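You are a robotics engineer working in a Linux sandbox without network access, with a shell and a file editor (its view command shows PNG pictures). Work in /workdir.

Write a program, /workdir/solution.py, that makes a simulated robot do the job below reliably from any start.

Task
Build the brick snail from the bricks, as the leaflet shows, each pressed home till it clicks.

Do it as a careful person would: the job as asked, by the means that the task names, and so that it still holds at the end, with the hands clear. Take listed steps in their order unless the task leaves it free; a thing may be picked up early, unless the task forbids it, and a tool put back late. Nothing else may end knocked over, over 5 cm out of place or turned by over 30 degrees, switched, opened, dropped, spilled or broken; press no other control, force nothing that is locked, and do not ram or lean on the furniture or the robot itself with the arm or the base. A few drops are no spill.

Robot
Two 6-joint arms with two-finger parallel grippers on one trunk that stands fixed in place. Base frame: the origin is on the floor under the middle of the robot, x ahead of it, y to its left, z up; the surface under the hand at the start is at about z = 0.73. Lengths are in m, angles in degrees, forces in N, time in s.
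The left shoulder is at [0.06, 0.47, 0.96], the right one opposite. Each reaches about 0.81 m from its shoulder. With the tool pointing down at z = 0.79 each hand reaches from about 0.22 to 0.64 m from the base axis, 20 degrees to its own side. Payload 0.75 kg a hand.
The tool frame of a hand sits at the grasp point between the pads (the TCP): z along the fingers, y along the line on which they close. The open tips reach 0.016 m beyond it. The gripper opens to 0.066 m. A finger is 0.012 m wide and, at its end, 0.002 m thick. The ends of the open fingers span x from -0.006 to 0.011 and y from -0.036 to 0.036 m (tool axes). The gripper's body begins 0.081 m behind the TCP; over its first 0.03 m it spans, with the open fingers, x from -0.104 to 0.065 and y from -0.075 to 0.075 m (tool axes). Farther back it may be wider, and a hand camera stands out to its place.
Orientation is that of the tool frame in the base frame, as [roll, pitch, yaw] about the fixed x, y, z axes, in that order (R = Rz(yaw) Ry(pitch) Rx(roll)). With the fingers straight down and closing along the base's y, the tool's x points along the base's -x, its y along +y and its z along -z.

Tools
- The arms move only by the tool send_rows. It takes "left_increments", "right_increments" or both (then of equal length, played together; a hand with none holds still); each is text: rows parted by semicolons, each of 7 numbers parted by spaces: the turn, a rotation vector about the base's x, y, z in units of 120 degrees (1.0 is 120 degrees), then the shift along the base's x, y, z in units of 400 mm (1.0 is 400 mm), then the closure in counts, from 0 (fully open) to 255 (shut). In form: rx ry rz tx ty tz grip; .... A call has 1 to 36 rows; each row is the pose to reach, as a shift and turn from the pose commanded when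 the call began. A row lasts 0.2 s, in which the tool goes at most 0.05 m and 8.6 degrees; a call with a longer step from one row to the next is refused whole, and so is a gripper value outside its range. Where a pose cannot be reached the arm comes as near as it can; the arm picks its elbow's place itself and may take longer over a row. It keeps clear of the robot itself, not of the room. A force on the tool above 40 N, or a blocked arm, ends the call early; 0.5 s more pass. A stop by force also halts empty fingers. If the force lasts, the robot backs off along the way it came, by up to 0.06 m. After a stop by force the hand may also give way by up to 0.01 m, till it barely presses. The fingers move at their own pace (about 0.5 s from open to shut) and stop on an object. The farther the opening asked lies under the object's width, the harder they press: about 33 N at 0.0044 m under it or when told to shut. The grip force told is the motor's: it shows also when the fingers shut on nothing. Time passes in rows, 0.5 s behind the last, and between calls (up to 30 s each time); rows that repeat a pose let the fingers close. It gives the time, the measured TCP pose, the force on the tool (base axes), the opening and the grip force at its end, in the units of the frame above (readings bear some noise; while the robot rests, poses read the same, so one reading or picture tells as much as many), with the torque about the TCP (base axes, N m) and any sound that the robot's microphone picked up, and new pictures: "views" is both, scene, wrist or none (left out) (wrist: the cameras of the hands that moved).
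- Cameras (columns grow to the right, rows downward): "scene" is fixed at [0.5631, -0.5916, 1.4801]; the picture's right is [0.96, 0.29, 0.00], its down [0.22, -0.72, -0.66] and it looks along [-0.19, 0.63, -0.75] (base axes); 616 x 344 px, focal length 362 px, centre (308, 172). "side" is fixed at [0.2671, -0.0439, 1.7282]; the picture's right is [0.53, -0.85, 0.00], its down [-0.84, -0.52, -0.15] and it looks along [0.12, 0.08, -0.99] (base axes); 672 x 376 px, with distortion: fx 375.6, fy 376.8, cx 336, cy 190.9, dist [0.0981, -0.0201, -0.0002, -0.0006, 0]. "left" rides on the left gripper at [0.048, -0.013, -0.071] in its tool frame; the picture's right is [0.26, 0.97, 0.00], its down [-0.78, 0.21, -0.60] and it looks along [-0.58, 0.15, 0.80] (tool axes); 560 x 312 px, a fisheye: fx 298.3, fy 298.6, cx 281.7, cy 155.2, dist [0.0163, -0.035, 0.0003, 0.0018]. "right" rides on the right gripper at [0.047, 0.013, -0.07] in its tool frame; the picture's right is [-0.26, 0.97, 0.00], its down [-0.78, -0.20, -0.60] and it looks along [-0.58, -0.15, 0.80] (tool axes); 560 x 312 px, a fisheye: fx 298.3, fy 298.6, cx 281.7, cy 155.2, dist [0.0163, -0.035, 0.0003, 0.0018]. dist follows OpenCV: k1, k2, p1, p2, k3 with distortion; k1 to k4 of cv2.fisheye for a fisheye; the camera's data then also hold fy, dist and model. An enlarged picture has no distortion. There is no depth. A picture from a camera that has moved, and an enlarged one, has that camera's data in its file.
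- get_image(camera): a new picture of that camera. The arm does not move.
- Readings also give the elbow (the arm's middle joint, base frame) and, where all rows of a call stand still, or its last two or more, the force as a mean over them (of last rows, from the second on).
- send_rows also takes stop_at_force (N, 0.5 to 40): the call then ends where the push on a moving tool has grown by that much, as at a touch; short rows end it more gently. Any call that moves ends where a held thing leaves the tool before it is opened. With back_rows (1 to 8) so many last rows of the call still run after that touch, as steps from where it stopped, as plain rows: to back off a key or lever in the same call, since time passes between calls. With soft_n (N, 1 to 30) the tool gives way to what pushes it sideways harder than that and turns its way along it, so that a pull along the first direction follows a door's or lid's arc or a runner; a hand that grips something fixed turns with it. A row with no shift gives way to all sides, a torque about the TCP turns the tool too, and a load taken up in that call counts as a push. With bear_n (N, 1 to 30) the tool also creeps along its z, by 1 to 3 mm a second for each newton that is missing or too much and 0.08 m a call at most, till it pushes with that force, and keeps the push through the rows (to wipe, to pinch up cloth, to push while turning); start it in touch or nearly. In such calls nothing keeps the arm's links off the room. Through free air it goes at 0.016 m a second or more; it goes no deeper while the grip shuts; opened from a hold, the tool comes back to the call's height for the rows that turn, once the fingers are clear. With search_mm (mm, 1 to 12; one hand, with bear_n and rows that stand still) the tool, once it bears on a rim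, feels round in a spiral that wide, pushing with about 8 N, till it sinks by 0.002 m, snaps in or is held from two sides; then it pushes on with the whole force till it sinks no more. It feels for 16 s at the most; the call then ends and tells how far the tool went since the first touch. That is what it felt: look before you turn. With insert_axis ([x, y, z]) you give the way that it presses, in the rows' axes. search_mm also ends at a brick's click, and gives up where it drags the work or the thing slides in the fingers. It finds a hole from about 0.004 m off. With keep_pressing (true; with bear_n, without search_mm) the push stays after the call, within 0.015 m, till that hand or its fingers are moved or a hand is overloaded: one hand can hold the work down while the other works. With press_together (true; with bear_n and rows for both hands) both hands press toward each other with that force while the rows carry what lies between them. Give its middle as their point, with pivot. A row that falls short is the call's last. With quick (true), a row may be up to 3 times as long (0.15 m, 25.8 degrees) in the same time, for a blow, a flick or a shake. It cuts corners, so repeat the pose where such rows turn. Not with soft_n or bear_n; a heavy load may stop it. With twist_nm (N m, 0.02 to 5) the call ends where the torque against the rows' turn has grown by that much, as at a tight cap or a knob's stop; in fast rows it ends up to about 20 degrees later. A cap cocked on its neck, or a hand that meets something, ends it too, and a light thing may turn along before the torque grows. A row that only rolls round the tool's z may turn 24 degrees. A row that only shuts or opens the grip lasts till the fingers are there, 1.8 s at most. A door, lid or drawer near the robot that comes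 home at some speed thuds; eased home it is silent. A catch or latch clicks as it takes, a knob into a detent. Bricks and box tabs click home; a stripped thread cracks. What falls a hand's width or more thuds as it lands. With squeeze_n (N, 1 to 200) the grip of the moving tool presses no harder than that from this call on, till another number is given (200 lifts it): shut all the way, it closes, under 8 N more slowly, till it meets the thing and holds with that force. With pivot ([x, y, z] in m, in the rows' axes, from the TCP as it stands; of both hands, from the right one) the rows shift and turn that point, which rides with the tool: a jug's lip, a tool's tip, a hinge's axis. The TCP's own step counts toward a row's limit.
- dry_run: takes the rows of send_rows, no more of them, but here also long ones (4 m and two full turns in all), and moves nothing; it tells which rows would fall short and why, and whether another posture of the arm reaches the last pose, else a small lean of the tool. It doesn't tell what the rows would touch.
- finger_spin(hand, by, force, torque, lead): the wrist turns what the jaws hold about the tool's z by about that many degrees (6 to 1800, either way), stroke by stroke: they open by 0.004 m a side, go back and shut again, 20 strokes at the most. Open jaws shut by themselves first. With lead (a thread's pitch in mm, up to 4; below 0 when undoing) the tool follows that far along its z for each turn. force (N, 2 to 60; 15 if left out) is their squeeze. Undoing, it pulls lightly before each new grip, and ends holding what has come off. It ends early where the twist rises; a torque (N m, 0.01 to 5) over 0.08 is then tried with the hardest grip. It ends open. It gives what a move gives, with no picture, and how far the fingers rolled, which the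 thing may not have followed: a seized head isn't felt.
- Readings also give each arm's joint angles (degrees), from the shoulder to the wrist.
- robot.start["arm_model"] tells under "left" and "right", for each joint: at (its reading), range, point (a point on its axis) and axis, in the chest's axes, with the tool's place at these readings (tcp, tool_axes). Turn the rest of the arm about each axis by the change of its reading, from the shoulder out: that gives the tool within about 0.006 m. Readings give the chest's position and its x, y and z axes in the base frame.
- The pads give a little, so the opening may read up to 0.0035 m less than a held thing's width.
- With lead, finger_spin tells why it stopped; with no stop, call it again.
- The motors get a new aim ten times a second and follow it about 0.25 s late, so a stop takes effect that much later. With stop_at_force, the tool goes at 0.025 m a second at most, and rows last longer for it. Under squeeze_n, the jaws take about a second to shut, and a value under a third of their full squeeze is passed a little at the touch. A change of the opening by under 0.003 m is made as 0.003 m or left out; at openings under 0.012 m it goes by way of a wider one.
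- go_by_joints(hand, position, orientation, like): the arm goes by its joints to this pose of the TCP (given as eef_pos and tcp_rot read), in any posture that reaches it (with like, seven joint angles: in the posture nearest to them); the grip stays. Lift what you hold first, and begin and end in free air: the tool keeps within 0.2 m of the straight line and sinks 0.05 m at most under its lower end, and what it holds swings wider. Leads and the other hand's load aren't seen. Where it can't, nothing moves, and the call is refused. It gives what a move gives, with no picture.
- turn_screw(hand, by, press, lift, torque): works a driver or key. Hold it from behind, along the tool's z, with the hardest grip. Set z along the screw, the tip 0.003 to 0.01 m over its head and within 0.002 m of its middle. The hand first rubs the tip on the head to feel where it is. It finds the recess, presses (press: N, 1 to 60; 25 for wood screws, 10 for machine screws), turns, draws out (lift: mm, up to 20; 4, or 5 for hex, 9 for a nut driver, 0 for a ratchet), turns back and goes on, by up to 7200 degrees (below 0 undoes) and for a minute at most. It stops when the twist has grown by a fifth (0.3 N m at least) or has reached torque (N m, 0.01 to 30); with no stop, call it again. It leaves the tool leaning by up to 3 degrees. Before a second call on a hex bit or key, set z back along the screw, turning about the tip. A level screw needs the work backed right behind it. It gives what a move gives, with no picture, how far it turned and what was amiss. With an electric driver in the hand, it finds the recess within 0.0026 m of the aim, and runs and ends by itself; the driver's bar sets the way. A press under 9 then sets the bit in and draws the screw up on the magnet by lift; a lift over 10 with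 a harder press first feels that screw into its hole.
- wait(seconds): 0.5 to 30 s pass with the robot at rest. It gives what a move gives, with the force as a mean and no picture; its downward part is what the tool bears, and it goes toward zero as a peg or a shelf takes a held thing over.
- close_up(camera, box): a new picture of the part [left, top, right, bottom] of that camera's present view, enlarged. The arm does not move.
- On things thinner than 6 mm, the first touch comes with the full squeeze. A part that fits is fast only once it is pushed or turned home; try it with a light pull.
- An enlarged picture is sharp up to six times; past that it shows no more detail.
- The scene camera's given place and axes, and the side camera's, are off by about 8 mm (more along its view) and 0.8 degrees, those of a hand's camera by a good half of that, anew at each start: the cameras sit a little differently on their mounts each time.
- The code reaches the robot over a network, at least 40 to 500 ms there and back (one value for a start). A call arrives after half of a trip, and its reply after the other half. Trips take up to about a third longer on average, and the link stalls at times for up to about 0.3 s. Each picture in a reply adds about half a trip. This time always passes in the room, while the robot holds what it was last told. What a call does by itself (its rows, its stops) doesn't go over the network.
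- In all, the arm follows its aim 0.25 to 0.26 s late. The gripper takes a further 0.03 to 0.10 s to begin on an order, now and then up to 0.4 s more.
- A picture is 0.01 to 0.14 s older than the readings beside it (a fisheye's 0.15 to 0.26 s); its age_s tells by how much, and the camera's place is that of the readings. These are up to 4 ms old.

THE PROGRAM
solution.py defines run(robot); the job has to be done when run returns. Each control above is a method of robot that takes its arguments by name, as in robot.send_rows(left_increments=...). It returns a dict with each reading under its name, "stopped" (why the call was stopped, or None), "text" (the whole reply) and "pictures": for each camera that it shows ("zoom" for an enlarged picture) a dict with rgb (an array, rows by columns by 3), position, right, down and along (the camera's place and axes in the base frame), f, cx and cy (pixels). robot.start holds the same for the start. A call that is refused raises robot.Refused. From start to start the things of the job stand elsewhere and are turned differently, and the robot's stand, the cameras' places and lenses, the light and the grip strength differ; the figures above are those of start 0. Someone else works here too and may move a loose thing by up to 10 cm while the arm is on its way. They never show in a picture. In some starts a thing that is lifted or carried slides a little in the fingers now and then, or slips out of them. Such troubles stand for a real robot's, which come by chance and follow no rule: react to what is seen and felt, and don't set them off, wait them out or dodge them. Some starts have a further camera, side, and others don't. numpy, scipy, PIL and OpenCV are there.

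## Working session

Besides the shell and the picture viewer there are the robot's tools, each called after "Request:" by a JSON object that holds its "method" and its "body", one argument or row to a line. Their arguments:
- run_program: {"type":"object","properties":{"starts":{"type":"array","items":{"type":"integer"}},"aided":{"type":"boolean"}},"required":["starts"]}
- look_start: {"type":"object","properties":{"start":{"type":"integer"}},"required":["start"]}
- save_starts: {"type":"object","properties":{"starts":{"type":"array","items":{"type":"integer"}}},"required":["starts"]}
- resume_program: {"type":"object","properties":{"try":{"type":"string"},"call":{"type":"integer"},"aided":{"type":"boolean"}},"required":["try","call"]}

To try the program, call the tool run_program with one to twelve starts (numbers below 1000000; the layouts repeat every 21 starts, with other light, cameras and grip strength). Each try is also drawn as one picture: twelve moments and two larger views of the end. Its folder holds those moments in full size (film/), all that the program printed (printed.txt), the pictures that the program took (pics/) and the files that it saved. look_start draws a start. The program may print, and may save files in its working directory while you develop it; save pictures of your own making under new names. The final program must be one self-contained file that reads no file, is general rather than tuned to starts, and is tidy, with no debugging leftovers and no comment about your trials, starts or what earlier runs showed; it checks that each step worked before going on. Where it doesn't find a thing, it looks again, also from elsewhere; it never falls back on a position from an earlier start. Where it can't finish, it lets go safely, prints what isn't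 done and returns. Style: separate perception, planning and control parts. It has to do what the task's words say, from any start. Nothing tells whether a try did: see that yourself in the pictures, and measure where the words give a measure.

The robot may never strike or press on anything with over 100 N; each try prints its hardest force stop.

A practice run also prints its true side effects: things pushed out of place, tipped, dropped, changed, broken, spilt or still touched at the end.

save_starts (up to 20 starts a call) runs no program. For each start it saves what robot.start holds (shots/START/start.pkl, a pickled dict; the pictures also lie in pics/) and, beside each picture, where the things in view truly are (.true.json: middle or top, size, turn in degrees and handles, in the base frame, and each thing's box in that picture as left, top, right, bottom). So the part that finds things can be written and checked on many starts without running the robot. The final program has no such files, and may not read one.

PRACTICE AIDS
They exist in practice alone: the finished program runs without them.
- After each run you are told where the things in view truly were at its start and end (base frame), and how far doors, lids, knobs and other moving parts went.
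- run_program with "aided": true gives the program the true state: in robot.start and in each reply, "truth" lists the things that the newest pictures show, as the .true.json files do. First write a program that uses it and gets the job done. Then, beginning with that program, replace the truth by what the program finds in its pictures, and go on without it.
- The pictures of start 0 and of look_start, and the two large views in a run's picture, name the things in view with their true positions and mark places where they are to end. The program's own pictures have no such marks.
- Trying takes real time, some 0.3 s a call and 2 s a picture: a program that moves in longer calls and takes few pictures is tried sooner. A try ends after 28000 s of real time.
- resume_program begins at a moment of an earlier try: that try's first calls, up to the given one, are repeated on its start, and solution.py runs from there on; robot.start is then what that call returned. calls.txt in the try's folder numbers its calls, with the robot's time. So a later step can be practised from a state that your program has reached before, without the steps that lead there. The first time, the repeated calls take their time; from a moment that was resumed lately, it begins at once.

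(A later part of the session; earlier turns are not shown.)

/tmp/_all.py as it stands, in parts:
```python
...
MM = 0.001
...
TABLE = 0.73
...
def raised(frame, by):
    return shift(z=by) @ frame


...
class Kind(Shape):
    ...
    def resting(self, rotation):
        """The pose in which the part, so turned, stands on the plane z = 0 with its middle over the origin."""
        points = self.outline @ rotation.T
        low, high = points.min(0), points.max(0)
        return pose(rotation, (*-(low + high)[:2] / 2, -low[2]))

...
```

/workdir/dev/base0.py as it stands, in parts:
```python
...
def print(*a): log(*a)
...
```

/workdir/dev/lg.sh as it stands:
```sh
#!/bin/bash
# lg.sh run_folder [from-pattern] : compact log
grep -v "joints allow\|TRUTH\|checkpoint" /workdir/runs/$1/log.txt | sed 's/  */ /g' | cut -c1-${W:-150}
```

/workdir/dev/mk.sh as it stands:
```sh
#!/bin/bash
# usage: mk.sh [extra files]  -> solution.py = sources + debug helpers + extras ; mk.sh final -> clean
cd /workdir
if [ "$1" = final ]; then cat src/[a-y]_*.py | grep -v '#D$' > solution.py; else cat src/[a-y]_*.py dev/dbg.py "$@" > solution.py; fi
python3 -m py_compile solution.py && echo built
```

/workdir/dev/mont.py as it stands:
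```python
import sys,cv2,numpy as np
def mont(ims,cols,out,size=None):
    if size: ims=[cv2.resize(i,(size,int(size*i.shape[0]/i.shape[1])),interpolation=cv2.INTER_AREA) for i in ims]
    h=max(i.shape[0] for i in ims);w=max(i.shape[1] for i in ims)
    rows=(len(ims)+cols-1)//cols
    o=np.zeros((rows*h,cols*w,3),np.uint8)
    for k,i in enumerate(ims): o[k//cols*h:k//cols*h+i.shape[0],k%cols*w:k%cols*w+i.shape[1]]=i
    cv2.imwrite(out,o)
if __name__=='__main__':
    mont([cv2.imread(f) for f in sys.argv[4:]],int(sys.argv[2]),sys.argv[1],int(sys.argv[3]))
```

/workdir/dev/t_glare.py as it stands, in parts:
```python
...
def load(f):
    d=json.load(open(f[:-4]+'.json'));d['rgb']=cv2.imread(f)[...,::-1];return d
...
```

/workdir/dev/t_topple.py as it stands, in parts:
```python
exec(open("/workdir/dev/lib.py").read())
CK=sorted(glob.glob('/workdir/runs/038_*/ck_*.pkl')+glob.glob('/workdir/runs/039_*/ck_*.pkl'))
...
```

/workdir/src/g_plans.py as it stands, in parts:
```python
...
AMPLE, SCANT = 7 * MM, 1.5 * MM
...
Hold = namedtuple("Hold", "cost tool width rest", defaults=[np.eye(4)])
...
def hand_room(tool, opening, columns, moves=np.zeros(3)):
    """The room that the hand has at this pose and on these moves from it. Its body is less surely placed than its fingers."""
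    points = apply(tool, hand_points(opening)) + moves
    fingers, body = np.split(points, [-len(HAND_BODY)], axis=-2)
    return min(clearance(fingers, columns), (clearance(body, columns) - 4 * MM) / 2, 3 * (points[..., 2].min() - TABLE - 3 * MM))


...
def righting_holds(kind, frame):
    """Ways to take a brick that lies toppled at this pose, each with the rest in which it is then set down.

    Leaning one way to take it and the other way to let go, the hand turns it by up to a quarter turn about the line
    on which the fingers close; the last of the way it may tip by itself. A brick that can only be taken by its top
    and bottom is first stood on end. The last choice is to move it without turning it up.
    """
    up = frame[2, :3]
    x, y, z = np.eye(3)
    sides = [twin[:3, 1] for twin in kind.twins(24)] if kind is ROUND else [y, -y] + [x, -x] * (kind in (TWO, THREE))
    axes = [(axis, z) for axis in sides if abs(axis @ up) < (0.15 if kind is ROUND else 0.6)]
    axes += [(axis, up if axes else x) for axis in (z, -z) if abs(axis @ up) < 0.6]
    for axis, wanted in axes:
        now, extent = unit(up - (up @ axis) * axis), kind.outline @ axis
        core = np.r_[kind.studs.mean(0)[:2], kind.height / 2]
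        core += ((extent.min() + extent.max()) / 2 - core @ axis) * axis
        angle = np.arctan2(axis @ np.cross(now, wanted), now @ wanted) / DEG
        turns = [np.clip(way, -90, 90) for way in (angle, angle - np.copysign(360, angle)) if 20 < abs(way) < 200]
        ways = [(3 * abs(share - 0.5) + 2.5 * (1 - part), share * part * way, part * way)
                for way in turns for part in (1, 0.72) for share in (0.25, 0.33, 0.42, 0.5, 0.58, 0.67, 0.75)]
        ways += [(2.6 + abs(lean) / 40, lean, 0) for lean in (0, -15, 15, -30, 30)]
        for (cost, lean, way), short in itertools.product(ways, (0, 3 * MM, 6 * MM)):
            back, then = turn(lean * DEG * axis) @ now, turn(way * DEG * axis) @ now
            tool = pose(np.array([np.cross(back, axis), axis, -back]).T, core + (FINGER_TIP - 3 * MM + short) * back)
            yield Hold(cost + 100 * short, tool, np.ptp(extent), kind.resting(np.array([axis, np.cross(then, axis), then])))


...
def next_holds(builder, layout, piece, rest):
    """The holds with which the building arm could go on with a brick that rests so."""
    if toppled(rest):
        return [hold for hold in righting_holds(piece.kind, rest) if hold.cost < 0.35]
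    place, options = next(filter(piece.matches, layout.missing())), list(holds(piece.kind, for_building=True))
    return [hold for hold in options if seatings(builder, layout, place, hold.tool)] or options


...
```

```bash
cd /workdir && cat > /tmp/ed.py <<'EOF'
import sys;sys.path.insert(0,'/workdir')
from dev.sub import sub,between
sub('src/g_plans.py','''            yield Hold(cost + 100 * short, tool, np.ptp(extent), kind.resting(np.array([axis, np.cross(then, axis), then])))
''','''            rest = kind.resting(np.array([axis, np.cross(then, axis), then]))
            if hand_room(raised(rest @ tool, TABLE), np.ptp(extent) + 10 * MM, []) > 2 * SCANT:
                yield Hold(cost + 100 * short, tool, np.ptp(extent), rest)
''')
sub('src/g_plans.py','''        return [hold for hold in righting_holds(piece.kind, rest) if hold.cost < 0.35]
''','''        return sorted(righting_holds(piece.kind, rest), key=lambda hold: hold.cost)[:8]
''')
EOF
python3 /tmp/ed.py; rm -f /tmp/fail_*.png; timeout 570 python3 dev/t_topple.py 0 120 > /tmp/topple.txt; grep -c ok /tmp/topple.txt; wc -l /tmp/topple.txt; cut -c1-170 /tmp/topple.txt
```

```text
57
57 /tmp/topple.txt
0 039_start222/ck_1331.5 black round tilt 90 gap 35: L2.3>25 ok 44s
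1 038_start16/ck_0864.2 yellow 2x3 brick tilt 90 gap 57: R1.9>25 ok 11s
2 039_start222/ck_0864.0 yellow 2x3 brick tilt 90 gap 63: L0.4>0 ok 4s
3 039_start222/ck_0476.8 blue 2x4 brick tilt 180 gap 40: R0.2>90 R0.5>0 ok 24s
4 039_start215/ck_0578.6 red 2x2 slope tilt 140 gap 1: R2.7>139 R0.1>50 R0.7>0 ok 10s
5 039_start212/ck_0723.8 red 2x2 slope tilt 140 gap 83: R2.7>139 R0.1>50 R0.2>0 ok 21s
6 038_start16/ck_0497.6 yellow 2x2 brick tilt 179 gap 64: L0.1>90 L0.4>0 ok 17s
7 039_start229/ck_0463.8 red 2x3 brick tilt 90 gap 19: R1.2>0 ok 1s
8 039_start215/ck_0526.2 white 2x2 brick tilt 180 gap 37: L0.1>90 L0.4>0 ok 8s
9 038_start16/ck_0101.9 yellow 2x4 brick tilt 180 gap 22: R0.9>90 R0.4>0 ok 2s
10 039_start217/ck_0863.1 yellow 2x2 slope tilt 90 gap 8: L2.6>90 L0.6>90 L0.7>0 ok 105s
11 038_start111/ck_0789.1 black round tilt 90 gap 65: L2.1>25 ok 20s
12 039_start211/ck_1037.3 black round tilt 90 gap 60: R1.5>25 ok 6s
13 039_start223/ck_0587.9 white 2x2 brick tilt 179 gap 2: L0.9>115 L0.1>25 ok 23s
14 038_start115/ck_0291.8 red 2x3 brick tilt 180 gap 10: L0.3>90 L0.6>0 ok 12s
15 039_start215/ck_0173.9 yellow 2x4 brick tilt 90 gap 45: L2.3>25 ok 2s
16 038_start20/ck_0787.6 yellow 2x3 brick tilt 180 gap 34: L0.3>90 L0.6>0 ok 20s
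17 039_start215/ck_0789.2 yellow 2x3 brick tilt 180 gap 122: L0.0>90 L0.4>0 ok 11s
18 039_start223/ck_0553.1 red 2x2 slope tilt 90 gap 21: L1.1>90 L0.7>0 ok 9s
19 039_start211/ck_0657.0 white 2x2 brick tilt 180 gap 2: R0.1>90 R0.4>0 ok 16s
20 039_start223/ck_0553.1 red 2x2 slope tilt 90 gap 17: L0.7>90 L0.9>0 ok 10s
21 038_start124/ck_0400.3 yellow 2x2 brick tilt 90 gap 0: R2.2>25 ok 8s
22 039_start217/ck_0781.0 yellow 2x2 slope tilt 90 gap 42: L0.7>90 L0.7>0 ok 73s
23 038_start108/ck_0618.8 white 2x2 brick tilt 180 gap 10: L1.4>115 L0.2>25 ok 19s
24 038_start14/ck_0609.3 white 2x2 brick tilt 180 gap 3: R1.0>115 R0.1>25 ok 29s
25 038_start20/ck_0305.4 red 2x3 brick tilt 90 gap 3: L2.7>90 L0.4>0 ok 7s
26 039_start223/ck_0149.8 yellow 2x2 slope tilt 90 gap 3: WAY R0.1>0 R1.0>90 R0.6>0 ok 103s
27 039_start215/ck_0252.4 yellow 2x2 slope tilt 90 gap 1: R0.7>90 R0.9>0 ok 7s
28 039_start212/ck_0641.6 white 2x2 brick tilt 180 gap 99: L0.2>90 L0.4>0 ok 8s
29 039_start229/ck_0322.3 yellow 2x4 brick tilt 90 gap 26: R2.7>90 R0.1>90 R0.3>0 ok 2s
30 038_start111/ck_0528.9 red 2x2 slope tilt 140 gap 22: R0.6>50 R0.6>0 ok 18s
31 038_start20/ck_0976.5 black round tilt 180 gap 114: L0.8>115 L0.5>25 ok 16s
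32 039_start223/ck_0397.2 yellow 2x2 brick tilt 90 gap 1: R3.4>90 R0.4>0 ok 14s
33 039_start223/ck_0397.2 yellow 2x2 brick tilt 179 gap 30: L0.1>90 L0.7>0 ok 13s
34 038_start108/ck_0942.5 black round tilt 180 gap 106: L0.7>115 L0.5>25 ok 76s
35 038_start111/ck_0495.3 white 2x2 brick tilt 180 gap 150: R0.6>90 R0.3>0 ok 11s
36 038_start14/ck_0609.3 white 2x2 brick tilt 90 gap 5: L1.7>25 ok 6s
37 038_start115/ck_0401.4 yellow 2x2 brick tilt 180 gap 12: R0.2>90 R0.5>0 ok 7s
38 038_start116/ck_0637.8 white 2x2 brick tilt 90 gap 39: R0.4>0 ok 5s
39 039_start229/ck_0826.6 red 2x2 slope tilt 140 gap 2: L0.3>50 L0.3>0 ok 22s
40 039_start211/ck_0195.2 yellow 2x4 brick tilt 90 gap 73: R3.8>90 R0.5>0 ok 1s
41 039_start212/ck_0641.6 white 2x2 brick tilt 180 gap 2: R3.5>179 R0.1>90 R0.8>0 ok 19s
42 038_start111/ck_0324.5 white 2x3 brick tilt 90 gap 26: R0.7>0 ok 1s
43 038_start20/ck_0385.1 white 2x3 brick tilt 179 gap 33: R0.0>90 R0.5>0 ok 3s
44 039_start212/ck_0723.8 red 2x2 slope tilt 140 gap 64: L0.8>75 L0.4>0 ok 10s
45 039_start223/ck_1065.8 black round tilt 90 gap 131: L3.3>90 L0.9>0 ok 6s
46 038_start20/ck_0305.4 red 2x3 brick tilt 90 gap 36: L1.1>0 ok 2s
47 038_start111/ck_0439.2 blue 2x4 brick tilt 90 gap 62: L0.4>90 L0.3>0 ok 11s
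48 038_start111/ck_0889.2 black round tilt 179 gap 44: L0.8>115 L0.5>25 ok 84s
49 038_start108/ck_0677.0 red 2x2 slope tilt 90 gap 55: R0.8>90 R0.7>0 ok 34s
50 039_start222/ck_0131.9 yellow 2x4 brick tilt 90 gap 2: R1.7>90 R0.4>0 ok 8s
51 038_start14/ck_0609.3 white 2x2 brick tilt 180 gap 23: R0.1>90 R0.5>0 ok 37s
52 039_start229/ck_0636.5 white 2x2 brick tilt 90 gap 80: L0.4>0 ok 1s
53 038_start108/ck_0203.4 yellow 2x2 slope tilt 140 gap 12: R1.7>75 R0.5>0 ok 10s
54 038_start124/ck_0506.9 white 2x2 brick tilt 90 gap 52: R3.0>90 R0.4>0 ok 14s
55 039_start229/ck_0636.5 white 2x2 brick tilt 180 gap 2: L0.2>90 L0.8>0 ok 4s
56 038_start14/ck_0404.2 white 2x3 brick tilt 90 gap 48: R0.6>0 ok 5s
```

```bash
cd /workdir && dev/mk.sh dev/e_drop.py && cp -r src /tmp/src_042
```

```text
built
```

Request:
{"method": "run_program", "body": {
  "starts": [8,12,13,5],
  "aided": true
}}

```text
start 8: the program ran to its end; ended at 1604 s after 811 calls; force stops 0; side effects: none; picture: runs/042_start8/film.png
truly, at the start (base frame, m): green base plate middle [0.424, -0.16, 0.735], turned -93.0 degrees; yellow two-by-two sloped brick middle [0.252, -0.399, 0.742], turned -126.0 degrees; yellow two-by-four brick middle [0.259, -0.186, 0.742], turned 82.0 degrees; yellow two-by-four brick middle [0.533, -0.301, 0.742], turned -61.0 degrees; red two-by-three brick middle [0.405, 0.122, 0.742], turned 34.0 degrees; white two-by-three brick middle [0.37, -0.43, 0.742], turned -36.0 degrees; yellow two-by-two brick middle [0.528, -0.066, 0.742], turned 86.0 degrees; white two-by-two brick middle [0.544, -0.009, 0.742], turned -36.0 degrees; blue two-by-four brick middle [0.293, -0.289, 0.742], turned 147.0 degrees; red two-by-two sloped brick middle [0.289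, -0.09, 0.742], turned -73.0 degrees; white two-by-two brick middle [0.323, -0.214, 0.742], turned -65.0 degrees; red two-by-two sloped brick middle [0.246, -0.026, 0.742], turned 92.0 degrees; yellow two-by-three brick middle [0.614, 0.107, 0.742], turned 37.0 degrees; black round brick middle [0.272, 0.055, 0.742], turned -81.0 degrees; black round brick middle [0.541, 0.083, 0.742], turned -65.0 degrees; sticker middle [0.381, 0.275, 0.805], turned -90.0 degrees
truly, at the end (base frame, m): green base plate middle [0.404, -0.175, 0.735], turned -95.0 degrees; yellow two-by-two sloped brick middle [0.41, -0.111, 0.748], turned 85.0 degrees; yellow two-by-four brick middle [0.406, -0.159, 0.748], turned 85.0 degrees; yellow two-by-four brick middle [0.4, -0.223, 0.748], turned 85.0 degrees; red two-by-three brick middle [0.408, -0.135, 0.767], turned 85.0 degrees; white two-by-three brick middle [0.404, -0.183, 0.767], turned 85.0 degrees; yellow two-by-two brick middle [0.399, -0.239, 0.767], turned 85.0 degrees; white two-by-two brick middle [0.406, -0.159, 0.806], turned -5.0 degrees; blue two-by-four brick middle [0.404, -0.175, 0.787], turned 85.0 degrees; red two-by-two sloped brick middle [0.409, -0.127, 0.806], turned 85.0 degrees; white two-by-two brick middle [0.409, -0.127, 0.787], turned -5.0 degrees; red two-by-two sloped brick middle [0.403, -0.191, 0.806], turned -95.0 degrees; yellow two-by-three brick middle [0.398, -0.247, 0.786], turned 85.0 degrees; black round brick middle [0.388, -0.262, 0.806], turned -134.0 degrees; black round brick middle [0.404, -0.263, 0.806], turned -166.0 degrees; sticker middle [0.381, 0.275, 0.805], turned -90.0 degrees
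truly, parts that move: gift box left front ear turns from 90 (shut) to 0 (open) degrees: -0 at the start, -0 to -0 on the way, -0 at the end
Setback with the yellow 2x4 brick: dropped.
Setback with the yellow 2x2 slope: dropped.
Setback with the red 2x3 brick: dropped.
Setback with the white 2x3 brick: dropped.
Setback with the yellow 2x2 brick: dropped.
Setback with the blue 2x4 brick: dropped.
Setback with the blue 2x4 brick: the blue 2x4 brick is not in the hand.
Setback with the white 2x2 brick: dropped.
Setback with the red 2x2 slope: dropped.
Setback with the yellow 2x3 brick: dropped.
Setback with the black round: dropped.
The snail is built; every brick clicked and was seen in its place.

start 12: the program ran to its end; ended at 1277 s after 697 calls; force stops 0; side effects: snail is still touched; picture: runs/042_start12/film.png
truly, at the start (base frame, m): green base plate middle [0.401, 0.106, 0.735], turned -69.0 degrees; yellow two-by-two sloped brick middle [0.336, -0.122, 0.742], turned 124.0 degrees; yellow two-by-four brick middle [0.363, 0.335, 0.742], turned 91.0 degrees; yellow two-by-four brick middle [0.324, -0.196, 0.742], turned -109.0 degrees; red two-by-three brick middle [0.264, 0.286, 0.742], turned -26.0 degrees; white two-by-three brick middle [0.647, -0.234, 0.742], turned -59.0 degrees; yellow two-by-two brick middle [0.281, 0.355, 0.742], turned -135.0 degrees; white two-by-two brick middle [0.543, 0.056, 0.742], turned 102.0 degrees; blue two-by-four brick middle [0.513, -0.14, 0.742], turned 126.0 degrees; red two-by-two sloped brick middle [0.531, -0.237, 0.742], turned -58.0 degrees; white two-by-two brick middle [0.27, -0.273, 0.742], turned -70.0 degrees; red two-by-two sloped brick middle [0.276, 0.12, 0.742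], turned -75.0 degrees; yellow two-by-three brick middle [0.511, 0.27, 0.742], turned 22.0 degrees; black round brick middle [0.575, 0.186, 0.742], turned 137.0 degrees; black round brick middle [0.426, 0.322, 0.742], turned 4.0 degrees; sticker middle [0.431, 0.475, 0.805], turned -90.0 degrees
truly, at the end (base frame, m): green base plate middle [0.376, 0.136, 0.735], turned -69.0 degrees; yellow two-by-two sloped brick middle [0.399, 0.076, 0.748], turned -69.0 degrees; yellow two-by-four brick middle [0.358, 0.18, 0.748], turned 111.0 degrees; yellow two-by-four brick middle [0.381, 0.121, 0.748], turned -69.0 degrees; red two-by-three brick middle [0.39, 0.098, 0.767], turned -69.0 degrees; white two-by-three brick middle [0.373, 0.143, 0.767], turned -69.0 degrees; yellow two-by-two brick middle [0.352, 0.195, 0.767], turned -159.0 degrees; white two-by-two brick middle [0.393, 0.091, 0.786], turned 111.0 degrees; blue two-by-four brick middle [0.375, 0.136, 0.786], turned 111.0 degrees; red two-by-two sloped brick middle [0.37, 0.151, 0.806], turned 111.0 degrees; white two-by-two brick middle [0.381, 0.121, 0.806], turned -159.0 degrees; red two-by-two sloped brick middle [0.393, 0.091, 0.806], turned -69.0 degrees; yellow two-by-three brick middle [0.349, 0.203, 0.786], turned -69.0 degrees; black round brick middle [0.575, 0.186, 0.742], turned 137.0 degrees; black round brick middle [0.296, 0.423, 0.964], turned 66.0 degrees; sticker middle [0.431, 0.475, 0.806], turned -90.0 degrees
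truly, parts that move: gift box right front ear turns from 90 (shut) to 0 (open) degrees: -0 at the start, -0 to -0 on the way, -0 at the end
Setback with the yellow 2x4 brick: dropped.
Setback with the yellow 2x2 slope: dropped.
Setback with the red 2x3 brick: dropped.
Setback with the white 2x2 brick: dropped.
Setback with the white 2x2 brick: dropped.
Setback with the red 2x2 slope: dropped.
Setback with the black round: dropped.
Setback with the black round: the left arm was stopped: stopped in row 7 (left hand): the arm was blocked (hand on something outside); the commanded pose is now the measured one.
Setback with the black round: the left arm was stopped: stopped in row 7 (left hand): the arm was blocked (hand on something outside); the commanded pose is now the measured one.
Setback with the black round: the left arm was stopped: stopped in row 6 (left hand): the arm was blocked (hand on something outside); the commanded pose is now the measured one.
Setback with the black round: the left arm was stopped: stopped in row 6 (left hand): the arm was blocked (hand on something outside); the commanded pose is now the measured one.
Setback with the black round: the left arm was stopped: stopped in row 5 (left hand): the arm was blocked (hand on something outside); the commanded pose is now the measured one.
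Setback with the black round: the left arm was stopped: stopped in row 6 (left hand): the arm was blocked (hand on something outside); the commanded pose is now the measured one.
Setback with the black round: the left arm was stopped: stopped in row 6 (left hand): the arm was blocked (hand on something outside); the commanded pose is now the measured one.
Stopped: the black round could not be set.
Setback in withdrawing: the left arm was stopped: stopped in row 6 (left hand): the arm was blocked (hand on something outside); the commanded pose is now the measured one.
Not done: the black round of layer 4 is not set.
Not done: the black round of layer 4 is not set.

start 13: the program ran to its end; ended at 1101 s after 559 calls; force stops 0; side effects: snail is still touched; picture: runs/042_start13/film.png
truly, at the start (base frame, m): green base plate middle [0.399, -0.145, 0.735], turned -93.0 degrees; yellow two-by-two sloped brick middle [0.264, -0.388, 0.742], turned -143.0 degrees; yellow two-by-four brick middle [0.274, -0.081, 0.742], turned 0.0 degrees; yellow two-by-four brick middle [0.539, -0.142, 0.742], turned 9.0 degrees; red two-by-three brick middle [0.56, 0.038, 0.742], turned 8.0 degrees; white two-by-three brick middle [0.281, -0.311, 0.742], turned 68.0 degrees; yellow two-by-two brick middle [0.403, 0.11, 0.742], turned 152.0 degrees; white two-by-two brick middle [0.291, 0.021, 0.742], turned -76.0 degrees; blue two-by-four brick middle [0.468, -0.311, 0.742], turned 155.0 degrees; red two-by-two sloped brick middle [0.307, -0.21, 0.742], turned -134.0 degrees; white two-by-two brick middle [0.324, -0.434, 0.742], turned -74.0 degrees; red two-by-two sloped brick middle [0.38, 0.247, 0.742], turned -12.0 degrees; yellow two-by-three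 brick middle [0.432, 0.005, 0.742], turned 28.0 degrees; black round brick middle [0.55, 0.13, 0.742], turned 123.0 degrees; black round brick middle [0.307, 0.11, 0.742], turned 18.0 degrees; sticker middle [0.431, 0.325, 0.805], turned -90.0 degrees
truly, at the end (base frame, m): green base plate middle [0.388, -0.162, 0.735], turned -92.0 degrees; yellow two-by-two sloped brick middle [0.385, -0.226, 0.748], turned -92.0 degrees; yellow two-by-four brick middle [0.389, -0.114, 0.748], turned 88.0 degrees; yellow two-by-four brick middle [0.387, -0.178, 0.748], turned 88.0 degrees; red two-by-three brick middle [0.386, -0.202, 0.767], turned 88.0 degrees; white two-by-three brick middle [0.388, -0.154, 0.767], turned 88.0 degrees; yellow two-by-two brick middle [0.39, -0.098, 0.767], turned 178.0 degrees; white two-by-two brick middle [0.387, -0.178, 0.806], turned -92.0 degrees; blue two-by-four brick middle [0.388, -0.162, 0.787], turned -92.0 degrees; red two-by-two sloped brick middle [0.386, -0.21, 0.806], turned -92.0 degrees; white two-by-two brick middle [0.386, -0.21, 0.787], turned -2.0 degrees; red two-by-two sloped brick middle [0.388, -0.146, 0.806], turned 88.0 degrees; yellow two-by-three brick middle [0.39, -0.09, 0.786], turned 88.0 degrees; black round brick middle [0.55, 0.13, 0.742], turned 123.0 degrees; black round brick middle [0.3, 0.418, 0.971], turned 179.0 degrees; sticker middle [0.431, 0.325, 0.805], turned -90.0 degrees
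truly, parts that move: gift box front wall turns from 90 (shut) to 0 (open) degrees: 0 at the start, 0 to 0 on the way, 0 at the end
Setback with the yellow 2x4 brick: dropped.
Setback with the yellow 2x4 brick: dropped.
Setback with the white 2x3 brick: dropped.
Setback with the blue 2x4 brick: dropped.
Setback with the yellow 2x3 brick: dropped.
Setback with the black round: dropped.
Setback with the black round: the black round does not lie right in the hand.
Setback with the black round: the left arm was stopped: it cannot reach that far.
Setback with the black round: the left arm was stopped: it cannot reach that far.
Setback with the black round: the left arm was stopped: it cannot reach that far.
Setback with the black round: the left arm was stopped: it cannot reach that far.
Setback with the black round: the left arm was stopped: it cannot reach that far.
Setback with the black round: the left arm was stopped: it cannot reach that far.
Stopped: the black round could not be set.
Setback in withdrawing: the left arm was stopped: it cannot reach that far.
Not done: the black round of layer 4 is not set.
Not done: the black round of layer 4 is not set.

start 5: the program ran to its end; ended at 2091 s after 834 calls; force stops 0; side effects: none; picture: runs/042_start5/film.png
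truly, at the start (base frame, m): green base plate middle [0.447, -0.08, 0.735], turned 90.0 degrees; yellow two-by-two sloped brick middle [0.416, -0.264, 0.742], turned 160.0 degrees; yellow two-by-four brick middle [0.393, 0.084, 0.742], turned 41.0 degrees; yellow two-by-four brick middle [0.539, -0.129, 0.742], turned -70.0 degrees; red two-by-three brick middle [0.479, 0.137, 0.742], turned 156.0 degrees; white two-by-three brick middle [0.331, -0.015, 0.742], turned 13.0 degrees; yellow two-by-two brick middle [0.294, 0.163, 0.742], turned -163.0 degrees; white two-by-two brick middle [0.579, 0.123, 0.742], turned -103.0 degrees; blue two-by-four brick middle [0.326, -0.181, 0.742], turned 58.0 degrees; red two-by-two sloped brick middle [0.502, -0.229, 0.742], turned -106.0 degrees; white two-by-two brick middle [0.322, -0.261, 0.742], turned 163.0 degrees; red two-by-two sloped brick middle [0.425, 0.204, 0.742], turned -75.0 degrees; yellow two-by-three brick middle [0.351, 0.267, 0.742], turned 55.0 degrees; black round brick middle [0.272, 0.078, 0.742], turned 85.0 degrees; black round brick middle [0.475, 0.046, 0.742], turned -95.0 degrees; sticker middle [0.431, 0.375, 0.805], turned -90.0 degrees
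truly, at the end (base frame, m): green base plate middle [0.389, -0.141, 0.735], turned 91.0 degrees; yellow two-by-two sloped brick middle [0.389, -0.078, 0.748], turned 91.0 degrees; yellow two-by-four brick middle [0.389, -0.126, 0.748], turned 91.0 degrees; yellow two-by-four brick middle [0.39, -0.19, 0.748], turned -89.0 degrees; red two-by-three brick middle [0.389, -0.102, 0.767], turned 91.0 degrees; white two-by-three brick middle [0.39, -0.15, 0.767], turned 91.0 degrees; yellow two-by-two brick middle [0.39, -0.206, 0.767], turned -89.0 degrees; white two-by-two brick middle [0.389, -0.094, 0.787], turned -89.0 degrees; blue two-by-four brick middle [0.389, -0.142, 0.786], turned 91.0 degrees; red two-by-two sloped brick middle [0.389, -0.094, 0.806], turned 91.0 degrees; white two-by-two brick middle [0.389, -0.126, 0.806], turned 1.0 degrees; red two-by-two sloped brick middle [0.39, -0.158, 0.806], turned -89.0 degrees; yellow two-by-three brick middle [0.39, -0.214, 0.786], turned 91.0 degrees; black round brick middle [0.382, -0.23, 0.806], turned 78.0 degrees; black round brick middle [0.398, -0.23, 0.806], turned 158.0 degrees; sticker middle [0.431, 0.375, 0.805], turned -90.0 degrees
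truly, parts that move: gift box front wall turns from 90 (shut) to 0 (open) degrees: 0 at the start, 0 to 0 on the way, 0 at the end; gift box right lid wing turns from 90 (shut) to 0 (open) degrees: 0 at the start, 0 to 0 on the way, 0 at the end
Setback with the yellow 2x4 brick: the yellow 2x4 brick is not where it was seen.
Setback with the yellow 2x4 brick: dropped.
Setback with the red 2x3 brick: dropped.
Setback with the yellow 2x2 brick: dropped.
Setback with the white 2x2 brick: dropped.
Setback with the white 2x2 brick: no loose white 2x2 brick is to be seen.
Setback with the white 2x2 brick: dropped.
Setback with the red 2x2 slope: dropped.
Setback with the yellow 2x3 brick: dropped.
The snail is built; every brick clicked and was seen in its place.
```

```bash
cd /workdir && W=230 dev/lg.sh 042_start12 | awk '/===== black round/{f=1} f' | head -90
```

```text
===== black round
PICK black round [0.425 0.317] 0.15 0.0316
 go [ 0.1 -0.7 0.4 | -0.0 -0.2 -0.1] t 1117 w 0.0316 [1.51, -0.46, 1.87] sync [-0.598 -0.027 0.348]
 sight round 1 rise 0 0.69 0.75 n77 [ 1.6 0.1 2.5 | -0.3 -0.4 0.5]
 pic 120 locate
 go [ -0.6 -0.3 -0.1 | -0.2 0.2 0.2] t 1119 w 0.0316 [1.09, -0.67, 2.02] sync [-0.526 -0.07 0.4 ]
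 sight round 1 rise 0 0.64 0.68 n77 [ 0.5 0.2 -0.2 | -0.1 -0.2 3.1]
 pic 121 locate
 go [ -0.1 -0.0 0.6 | -0.2 0.1 -0.2] t 1120 w 0.0316 [-1.31, 0.21, 2.08] sync [-0.679 -0.078 -0.324]
 go [ -1.0 -0.2 -1.3 | -0.0 0.3 0.2] t 1122 w 0.0316 [-2.96, 1.11, 1.71] sync [-0.544 -0.341 -0.953]
 shut 0.0146 20.8
 go [ -0.7 -0.1 -0.3 | 0.1 0.3 -0.2] t 1125 w 0.0146 [-0.76, -0.12, -3.77] sync [ 0.482 -0.033 0.137]
 held 0.62 n51 [ 0.1 0.0 -0.4 | -0.2 0.4 -0.0]
 go [ 0.2 1.2 0.5 | 0.0 -0.1 0.1] t 1128 w 0.0146 [4.73, -3.22, -2.42] sync [0.433 0.337 1.442]
DROPPED black round f 0.65 [0.374 0.263 0.813]
SETBACK dropped
 go [ -1.6 0.9 1.1 | -0.1 0.1 -0.2] t 1135 w 0.0099 [-0.03, -0.09, -3.5] sync [0.098 0.418 0.235]
 go [ 0.3 -1.0 -0.8 | -0.3 -0.1 0.0] t 1139 w 0.066 [4.1, -2.32, -1.47] sync [0.7 0.196 1.315]
 sight plate 12 rise 0 0.72 0.88 n529 [ -0.6 1.4 -1.9 | 0.1 0.3 0.0]
 TRUE [('black round brick', [0.377, 0.263, 0.738], 90, 79.0)]
 SEEK black round [0.399 0.29 0.73 ] 19 (array([0.366, 0.261, 0.735]), array([-0.066, 0.998, 0.005]))
 pic 122 seek
 go [ 0.5 -0.0 -0.4 | 0.3 0.1 0.1] t 1149 w 0.066 [-5.21, 2.33, -0.07] sync [-0.572 -0.47 -1.414]
 sight plate 12 rise 0 0.73 0.82 n906 [ -7.6 2.1 -0.2 | 0.3 0.2 -0.1]
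 TRUE [('black round brick', [0.377, 0.263, 0.738], 90, 79.0)]
 SEEK black round [0.399 0.29 0.73 ] 29 (array([0.359, 0.261, 0.734]), array([0.082, 0.997, 0.003]))
 pic 123 seek
===== black round
RELAY black round [0.359 0.261 0.738] [0.156 0.988 0. ] left 2.69 0.025279031881744983 lean [-0.205 -0.763]
 go [ 0.9 -0.1 -0.3 | 0.0 -0.1 0.1] t 1188 w 0.026 [1.09, -0.77, 2.09] sync [-0.555 -0.437 -0.117]
 sight round 1 rise 0 0.73 0.00 n45 [ 9.3 0.5 -4.1 | 0.2 0.4 0.1]
 pic 124 stray
 go [ 1.9 -0.3 0.6 | -0.0 -0.4 0.0] t 1190 w 0.026 [-5.26, 2.35, 2.32] sync [-0.971 -0.339 -2.077]
 sight round 1 rise 0 0.65 0.00 n45 [ -0.2 -0.2 -0.5 | 0.1 0.4 0.4]
 pic 125 stray
 go [ -0.0 0.5 0.6 | 0.2 -0.2 -0.1] t 1192 w 0.026 [1.6, -0.38, 1.7] sync [-0.855 -0.055 -0.118]
 go [ 0.1 0.4 0.4 | 0.0 -0.1 0.3] t 1193 w 0.026 [-4.09, 2.14, 2.3] sync [-1.067 0.168 -1.806]
 shut 0.0146 20.9
 go [ -0.4 0.5 -0.2 | -0.1 0.0 -0.2] t 1196 w 0.0146 [6.2, -3.25, -4.21] sync [0.769 0.346 2.527]
 held 0.71 n26 [ 1.0 0.2 -0.8 | 0.5 2.4 -1.0]
 to [0.364 0.286]
 go [ 2.4 0.2 -0.1 | 0.4 0.1 0.0] t 1205 w 0.0146 [-3.34, 0.81, 2.21] sync [-0.619 -0.587 -1.131]
 held 0.79 n29 [ 0.7 0.3 -1.0 | 0.1 3.1 -0.1]
 TEXT the left wrist leant on something, up to 41 N
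 TEXT stopped in row 7 (left hand): the arm was blocked (hand on something outside); the commanded pose is now the measured one
 STOPPED stopped in row 7 (left hand): the arm was blocked (hand on something outside); the commanded pose is now the measured one [-10.09, 0.02, 14.11] [-0.327 2.652 -1.19 0.647 -0.785 -0.123] [ 0.041 -0.167 -1.381 0.006 -5.253 0
SETBACK the left arm was stopped: stopped in row 7 (left hand): the arm was blocked (hand on something outside); the commanded pose is now the measured one
 TEXT the left wrist leant on something, up to 18 N
 go [ -15.6 -4.6 13.5 | -4.1 3.4 -1.8] t 1209 w 0.0146 [2.85, -0.18, -4.19] sync [0.473 0.914 6.745]
 to [0.364 0.286]
 confirm False [-0.107 -0.321 -0.489 0.046 -0.243 -0.011]
 go [ 0.8 -1.1 -0.9 | -0.1 0.1 -0.1] t 1214 w 0.0146 [-3.5, -0.5, 2.0] sync [-0.374 -0.378 -1.103]
 held 0.80 n28 [ -0.2 0.0 0.3 | -0.1 0.5 -0.1]
 TEXT the left wrist leant on something, up to 48 N
 TEXT stopped in row 7 (left hand): the arm was blocked (hand on something outside); the commanded pose is now the measured one
 STOPPED stopped in row 7 (left hand): the arm was blocked (hand on something outside); the commanded pose is now the measured one [-9.85, 0.09, 14.94] [-0.293 2.998 -1.96 0.531 -0.675 0.48 ] [ 0.041 -0.123 -1.377 0.006 -5.529 0.1
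SETBACK the left arm was stopped: stopped in row 7 (left hand): the arm was blocked (hand on something outside); the commanded pose is now the measured one
 TEXT the left wrist leant on something, up to 22 N
 go [ -15.4 -5.7 14.1 | -4.2 3.3 -2.0] t 1217 w 0.0146 [3.71, 0.09, -4.97] sync [0.439 0.876 7.286]
 to [0.364 0.286]
 confirm False [-0.029 -0.238 -0.657 0.018 0.067 -0.046]
 go [ 0.8 -0.3 -1.5 | 0.2 0.0 0.2] t 1222 w 0.0146 [-2.7, -0.1, 1.5] sync [-0.456 -0.129 -1.108]
 held 0.78 n26 [ -0.2 -0.4 0.4 | -0.1 -0.2 0.6]
 TEXT the left wrist leant on something, up to 48 N
 TEXT stopped in row 6 (left hand): the arm was blocked (hand on something outside); the commanded pose is now the measured one
 STOPPED stopped in row 6 (left hand): the arm was blocked (hand on something outside); the commanded pose is now the measured one [3.2, 0.1, -3.3] [ 0.11 3.122 -1.647 0.505 -1.494 1.089] [ 0.041 -0.764 -0.193 0.006 1.352 0.188]
SETBACK the left arm was stopped: stopped in row 6 (left hand): the arm was blocked (hand on something outside); the commanded pose is now the measured one
 go [ 3.5 0.6 -5.1 | 1.0 -0.8 0.4] t 1227 w 0.0146 [3.75, -0.64, -4.66] sync [ 0.844 -0.271 0.36 ]
 to [0.364 0.286]
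 confirm False [-0.121 -0.566 -0.228 0.123 0.731 -0.019]
 go [ 3.4 -0.0 -4.5 | 0.7 -0.4 0.2] t 1232 w 0.0146 [1.4, -0.3, -1.4] sync [-0.126 -0.101 0.097]
 held 0.84 n29 [ 0.5 0.3 -0.8 | 0.3 0.1 -0.5]
 TEXT the left wrist leant on something, up to 45 N
 TEXT stopped in row 6 (left hand): the arm was blocked (hand on something outside); the commanded pose is now the measured one
 STOPPED stopped in row 6 (left hand): the arm was blocked (hand on something outside); the commanded pose is now the measured one [-9.42, -0.03, 14.13] [-0.113 2.976 -1.134 0.944 -1.201 -0.54 ] [ 0.041 -0.135 -1.298 0.006 -5.17 0
SETBACK the left arm was stopped: stopped in row 6 (left hand): the arm was blocked (hand on something outside); the commanded pose is now the measured one
 TEXT the left wrist leant on something, up to 15 N
 go [ -14.3 -4.7 13.3 | -3.7 3.1 -1.6] t 1235 w 0.0146 [3.34, -0.27, -4.49] sync [0.234 1.001 6.406]
 to [0.364 0.286]
 confirm False [-0.112 -0.289 -0.521 0.044 -0.159 0.058]
 go [ 0.8 -1.0 -1.0 | -0.0 -0.0 -0.1] t 1240 w 0.0146 [-2.6, -0.5, 1.8] sync [-0.385 -0.252 -0.969]
 held 0.82 n28 [ -0.3 0.1 0.5 | -0.2 0.1 0.1]
 TEXT the left wrist leant on something, up to 20 N
 TEXT stopped in row 5 (left hand): the arm was blocked (hand on something outside); the commanded pose is now the measured one
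 STOPPED stopped in row 5 (left hand): the arm was blocked (hand on something outside); the commanded pose is now the measured one [0.8, -0.1, -0.8] [-0.3 3.123 -1.671 0.783 -0.887 -1.953] [ 0.041 -0.695 -0.417 0.006 0.238 0.188]
SETBACK the left arm was stopped: stopped in row 5 (left hand): the arm was blocked (hand on something outside); the commanded pose is now the measured one
 TEXT the left wrist leant on something, up to 9 N
 go [ 0.3 0.2 -1.8 | 0.3 -0.0 0.0] t 1244 w 0.0146 [3.48, -0.46, -4.62] sync [ 0.711 -0.119 1.461]
 to [0.364 0.286]
 confirm False [-0.037 -0.481 -0.411 0.412 -0.147 -0.225]
```

```bash
cd /workdir && W=230 dev/lg.sh 042_start13 | awk '/===== black round/{f=1} f' | head -80
```

```text
===== black round
 go [ 0.8 -1.6 1.6 | -0.0 -0.4 0.1] t 939 w 0.066 [4.69, 1.18, 0.36] sync [0.295 0.176 1.557]
RELAY black round [0.302 0.111 0.73 ] [0. 0. 1.] left 0.01 0.0316 lean [ 0. -0.]
 go [ 0.9 -1.1 0.7 | -0.1 -0.3 -0.1] t 944 w 0.0319 [-3.33, 4.37, 0.83] sync [-0.904 -0.326 -1.444]
 sight round 1 rise 0 0.70 0.74 n76 [ -0.2 1.1 1.1 | -0.2 -0.1 -1.3]
 pic 102 locate
 go [ 0.0 -0.3 0.9 | -0.1 -0.2 0.3] t 946 w 0.0319 [0.57, -1.02, 2.03] sync [-0.77 -0.104 0.25 ]
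 sight round 1 rise 0 0.66 0.62 n77 [ -0.1 -0.5 0.1 | -0.4 -0.1 -4.9]
 pic 103 locate
 go [ 0.7 -0.9 1.0 | -0.3 -0.2 0.3] t 948 w 0.0319 [-0.18, 0.82, 2.14] sync [-0.819 -0.003 -0.454]
 go [ 0.4 -0.8 0.2 | -0.2 -0.2 -0.0] t 950 w 0.0319 [-0.96, 1.15, 2.15] sync [-0.735 0.05 -0.406]
 shut 0.0144 33.5
 go [ 1.2 -2.3 1.4 | -0.4 -0.2 -0.4] t 953 w 0.0144 [0.44, -1.22, -3.66] sync [0.537 0.038 0.277]
 held 0.63 n50 [ -0.8 0.1 -0.1 | -0.1 0.1 -0.0]
 to [0.284 0.014]
 go [ -2.8 2.3 -3.2 | 0.5 0.2 -0.3] t 957 w 0.0144 [-1.89, 3.97, 1.36] sync [-0.926 -0.314 -1.536]
 held 0.62 n50 [ -0.1 0.0 0.2 | -0.0 0.0 -0.0]
 go [ 0.2 -1.8 2.9 | -0.1 -0.1 -0.1] t 959 w 0.0144 [-3.04, 5.64, 4.94] sync [-0.855 -0.35 -1.701]
 go [ 1.8 -2.3 1.7 | -0.3 -0.3 -0.1] t 962 w 0.0234 [0.72, -1.32, -3.6] sync [ 0.719 -0.18 0.611]
 go [ 0.2 0.0 1.9 | 0.2 -0.4 -0.1] t 967 w 0.0234 [4.9, -1.46, 0.65] sync [0.292 0.145 1.768]
PICK black round [0.284 0.012] 0.13 0.0316
 go [ -1.2 1.5 -0.3 | 0.4 -0.3 0.0] t 973 w 0.032 [-3.34, -6.86, 0.78] sync [-1.228 0.199 -2.58 ]
 sight round 1 rise 0 0.66 0.72 n77 [ -0.6 -2.3 0.2 | 0.1 0.2 2.4]
 pic 104 locate
 go [ -0.8 -0.1 -1.2 | -0.1 0.0 0.2] t 975 w 0.032 [0.33, 1.16, 2.0] sync [-0.593 -0.13 0.255]
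 sight round 1 rise 0 0.60 0.75 n77 [ -0.1 0.2 0.4 | 0.4 0.1 0.6]
 pic 105 locate
 go [ -0.6 -1.0 -0.4 | -0.2 0.2 0.1] t 976 w 0.032 [-0.18, -0.58, 2.18] sync [-0.722 -0.259 -0.025]
 go [ 1.1 1.2 1.6 | 0.4 -0.2 0.2] t 978 w 0.032 [0.16, -0.08, 2.19] sync [-0.853 0.076 -0.201]
 shut 0.0144 33.2
 go [ -0.6 0.1 -0.3 | 0.0 0.2 0.0] t 981 w 0.0144 [0.09, 1.18, -3.48] sync [0.65 0.219 0.421]
 held 0.61 n57 [ -0.7 0.1 -0.3 | 0.4 -0.5 -0.0]
 go [ 0.1 -0.3 0.0 | 0.1 -0.0 0.0] t 985 w 0.0144 [5.51, 8.24, -1.88] sync [0.787 0.596 2.747]
DROPPED black round f 0.64 [ 0.347 -0.044 0.813]
SETBACK dropped
 go [ -0.8 -0.4 0.1 | 0.1 0.0 -0.1] t 991 w 0.01 [0.87, 0.65, -3.56] sync [0.369 0.528 0.145]
 go [ -0.1 -0.2 -0.2 | 0.0 -0.2 -0.0] t 995 w 0.0657 [4.43, 8.0, -1.56] sync [0.746 0.524 2.525]
 sight plate 12 rise 0 0.73 0.84 n897 [ 2.3 -2.7 0.4 | -0.7 -0.2 -0.0]
 TRUE [('black round brick', [0.267, 0.072, 0.738], 90, 36.0)]
 SEEK black round [ 0.315 -0.017 0.73 ] 12 None
 pic 106 seek
 go [ -0.8 -0.7 0.1 | -0.2 -0.1 -0.2] t 1005 w 0.0657 [-4.21, -7.18, 0.01] sync [-1.224 0.067 -2.539]
 sight plate 12 rise 0 0.70 0.74 n531 [ -7.1 -3.0 -2.0 | 0.6 1.2 0.2]
 TRUE [('black round brick', [0.267, 0.072, 0.738], 90, 36.0)]
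 SEEK black round [ 0.315 -0.017 0.73 ] 19 (array([0.264, 0.061, 0.735]), array([0.118, 0.993, 0.007]))
 pic 107 seek
===== black round
 go [ 2.2 -0.1 1.3 | 0.1 -0.6 0.1] t 1046 w 0.0657 [4.52, 0.93, 0.03] sync [ 0.498 -0.008 1.594]
RELAY black round [0.264 0.061 0.738] [0.156 0.988 0. ] left 3.09 0.039599999999999996 lean [-0.156 -0.988]
 go [ -0.2 -1.3 0.0 | -0.4 -0.1 -0.2] t 1053 w 0.0394 [-2.5, 5.36, 1.27] sync [-0.947 -0.091 -1.921]
 sight round 1 rise 0 0.74 0.00 n45 [ -0.1 5.2 -2.5 | 0.2 0.1 0.0]
 pic 108 stray
 go [ 0.1 -0.2 0.1 | 0.1 -0.1 -0.2] t 1055 w 0.0394 [0.22, -1.16, 1.99] sync [-0.601 -0.286 0.448]
 sight round 1 rise 0 0.75 0.00 n45 [ 0.2 -0.1 1.1 | -0.5 -0.3 0.3]
 pic 109 stray
 go [ 0.0 -0.9 0.3 | 0.0 0.0 -0.3] t 1057 w 0.0394 [0.8, -1.36, 1.79] sync [-0.563 -0.417 0.628]
 go [ 0.9 -0.7 -0.2 | -0.1 -0.3 0.1] t 1059 w 0.0394 [0.73, -1.13, 1.76] sync [-0.594 -0.251 0.121]
 shut 0.0226 33.3
 go [ -0.1 0.9 -0.9 | 0.2 0.2 0.0] t 1062 w 0.0226 [0.05, -0.08, -3.63] sync [ 0.651 -0.201 0.229]
 held 0.38 n69 [ -3.5 -1.1 6.1 | -3.6 -2.2 -0.2]
 pic 110 badheld
SETBACK the black round does not lie right in the hand
 go [ 0.8 -1.2 1.4 | -0.3 -0.2 0.1] t 1065 w 0.0226 [0.21, -0.26, -3.67] sync [0.432 0.125 0.101]
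 to None
 TEXT left hand out of reach, approached as far as the arm can: row 11 (row 11: the arm would meet the robot's body; short by 0.001 m and 6.0 degrees)
 STOPPED None [0.4, -1.2, 2.9] [ -2.645 -1.485 33.162 -96.199 -14.122 107.02 ] [ 0. -0.758 -0.086 0.032 0.255 -0.183]
SETBACK the left arm was stopped: it cannot reach that far
 go [ 0.1 -0.6 -1.9 | -0.2 0.1 -0.5] t 1070 w 0.0226 [0.55, -1.9, -4.06] sync [0.618 0.667 0.151]
 to None
 TEXT left hand out of reach, approached as far as the arm can: row 4 (row 4: the arm would meet the robot's body; short by 0.002 m and 4.0 degrees)
 STOPPED None [0.2, -5.3, 7.2] [ -5.269 0.721 28.636 -84.651 -13.737 92.732] [ 0. -0.312 0.485 0.032 0.783 -0.183]
SETBACK the left arm was stopped: it cannot reach that far
 go [ 0.2 -6.1 2.5 | -2.1 0.1 -0.0] t 1075 w 0.0226 [0.31, 0.03, -4.03] sync [ 0.173 -0.135 -0.817]
 to None
 TEXT left hand out of reach, approached as far as the arm can: row 5 (row 5: the arm would meet the robot's body; short by 0.01 m and 8.0 degrees)
 STOPPED None [-1.3, -2.9, 5.7] [ -7.855 3.39 22.666 -68.459 -10.946 70.833] [ 0. -0.445 0.158 0.032 0.502 -0.183]
SETBACK the left arm was stopped: it cannot reach that far
 go [ -0.8 -2.2 -0.5 | -0.8 0.6 0.0] t 1079 w 0.0226 [0.19, 0.52, -3.95] sync [ 0.368 -0.12 -0.306]
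 to None
 TEXT left hand out of reach, approached as far as the arm can: row 3 (row 3: the arm would meet the robot's body; short by 0.006 m and 3.0 degrees)
```

```bash
cd /workdir && ls runs/042_start12/film/ && grep -m1 LOOSE runs/042_start12/log.txt | sed 's/.*\])\] //' | cut -c1-200; grep -n "leant" runs/042_start12/calls.txt | head -3; python3 dev/mont.py /tmp/m.jpg 2 900 runs/042_start12/film/*1[01]*.png runs/042_start12/v125*.jpg runs/042_start12/v001*.jpg; grep -l "leant" runs/*/log.txt
```

```text
00_0s.png
01_66s.png
02_102s.png
03_151s.png
04_215s.png
05_305s.png
06_427s.png
07_593s.png
08_811s.png
09_951s.png
10_1111s.png
11_1277s.png
[0.4   0.102] 110.76599632423215 [(array([0.5  , 0.462]), array([0.06, 0.06]))] litter []
runs/042_start12/log.txt
```

View /tmp/m.jpg

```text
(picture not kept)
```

```bash
cd /workdir && grep -n "blocked\|120[0-9]\.[0-9]" runs/042_start12/calls.txt | cut -c1-200 | head; cat > solution.py <<'EOF'
import numpy as np, cv2
def run(robot):
    s=robot.start
    print({k:v for k,v in s.items() if k.startswith('left') })
    robot.send_rows(right_increments=";".join(f"0 0 0 {-0.05*k/2} {-0.1*k/2} 0 0" for k in range(1,9)),views="none")
    for c,b in (("side",None),("scene",None),("left",None)):
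        p=robot.get_image(camera=c)["pictures"][c]
        cv2.imwrite(f"x_{c}.png",p["rgb"][...,::-1])
        if c!="left":
            d=np.array([.38,.36,.82])-p["position"];u=p["cx"]+p["f"]*d@p["right"]/(d@p["along"]);v=p["cy"]+p["f"]*d@p["down"]/(d@p["along"])
            w=90
            z=robot.close_up(camera=c,box=[int(max(u-w,0)),int(max(v-w*.7,0)),int(u+w),int(v+w*.7)])["pictures"]["zoom"]
            cv2.imwrite(f"z_{c}.png",z["rgb"][...,::-1])
EOF
```

```text
658:658 1204.8 s send_rows
659:659 1204.9 s close_up
660:660 1207.0 s send_rows
661:661 1208.7 s send_rows
```

Request:
{"method": "resume_program", "body": {
  "try": "042_start12",
  "call": 660,
  "aided": true
}}

```text
start 12: the program ran to its end; ended at 1210 s after 6 calls; force stops 0; side effects: snail is still touched; home sticker is still touched; picture: runs/043_start12/film.png
truly, at the start (base frame, m): green base plate middle [0.401, 0.106, 0.735], turned -69.0 degrees; yellow two-by-two sloped brick middle [0.336, -0.122, 0.742], turned 124.0 degrees; yellow two-by-four brick middle [0.363, 0.335, 0.742], turned 91.0 degrees; yellow two-by-four brick middle [0.324, -0.196, 0.742], turned -109.0 degrees; red two-by-three brick middle [0.264, 0.286, 0.742], turned -26.0 degrees; white two-by-three brick middle [0.647, -0.234, 0.742], turned -59.0 degrees; yellow two-by-two brick middle [0.281, 0.355, 0.742], turned -135.0 degrees; white two-by-two brick middle [0.543, 0.056, 0.742], turned 102.0 degrees; blue two-by-four brick middle [0.513, -0.14, 0.742], turned 126.0 degrees; red two-by-two sloped brick middle [0.531, -0.237, 0.742], turned -58.0 degrees; white two-by-two brick middle [0.27, -0.273, 0.742], turned -70.0 degrees; red two-by-two sloped brick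 middle [0.276, 0.12, 0.742], turned -75.0 degrees; yellow two-by-three brick middle [0.511, 0.27, 0.742], turned 22.0 degrees; black round brick middle [0.575, 0.186, 0.742], turned 137.0 degrees; black round brick middle [0.426, 0.322, 0.742], turned 4.0 degrees; sticker middle [0.431, 0.475, 0.805], turned -90.0 degrees
truly, at the end (base frame, m): green base plate middle [0.376, 0.136, 0.735], turned -69.0 degrees; yellow two-by-two sloped brick middle [0.399, 0.076, 0.748], turned -69.0 degrees; yellow two-by-four brick middle [0.358, 0.18, 0.748], turned 111.0 degrees; yellow two-by-four brick middle [0.381, 0.121, 0.748], turned -69.0 degrees; red two-by-three brick middle [0.39, 0.098, 0.767], turned -69.0 degrees; white two-by-three brick middle [0.373, 0.143, 0.767], turned -69.0 degrees; yellow two-by-two brick middle [0.352, 0.195, 0.767], turned -159.0 degrees; white two-by-two brick middle [0.393, 0.091, 0.786], turned 111.0 degrees; blue two-by-four brick middle [0.375, 0.136, 0.786], turned 111.0 degrees; red two-by-two sloped brick middle [0.37, 0.151, 0.806], turned 111.0 degrees; white two-by-two brick middle [0.381, 0.121, 0.806], turned -159.0 degrees; red two-by-two sloped brick middle [0.393, 0.091, 0.806], turned -69.0 degrees; yellow two-by-three brick middle [0.349, 0.203, 0.786], turned -69.0 degrees; black round brick middle [0.575, 0.186, 0.742], turned 137.0 degrees; black round brick middle [0.368, 0.293, 0.748], turned -58.0 degrees; sticker middle [0.431, 0.475, 0.802], turned -90.0 degrees
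truly, parts that move: gift box right front ear turns from 90 (shut) to 0 (open) degrees: -0 at the start, -0 to -0 on the way, -0 at the end
{'left_eef_pos': [0.369, 0.303, 0.7586], 'left_tcp_rot': [-179.7, 57.6, 70.1], 'left_ft_force': [-1.1, 0.1, 1.9], 'left_mean force': [-10.22, -0.12, 14.23], 'left_moment': [-0.12, 0.06, -0.08], 'left_gripper_width': 0.0146, 'left_grip_force': 21.0, 'left_joint angles': [1.4, 42.6, 0.0, 113.7, 59.8, 67.6, -155.6], 'left_elbow': [0.3069, 0.4639, 1.1401], "left joints allow a turn about the tool's z of": [20.0, -330.0]}
```

```bash
cd /workdir && python3 dev/mont.py /tmp/m.jpg 2 900 runs/043_start12/z_side.png runs/043_start12/z_scene.png; python3 -c "
import json;d=json.load(open('/workdir/shots/12/pics/000_side.true.json'));print([t for t in (d if isinstance(d,list) else d.get('things',d)) if 'stick' in str(t)])"
```

```text
[{'name': 'sticker', 'centre': [0.431, 0.475, 0.805], 'size': [0.084, 0.046, 0.0], 'yaw': -90.0, 'tilt': 0, 'foot_top_z': [0.805, 0.806]}]
```

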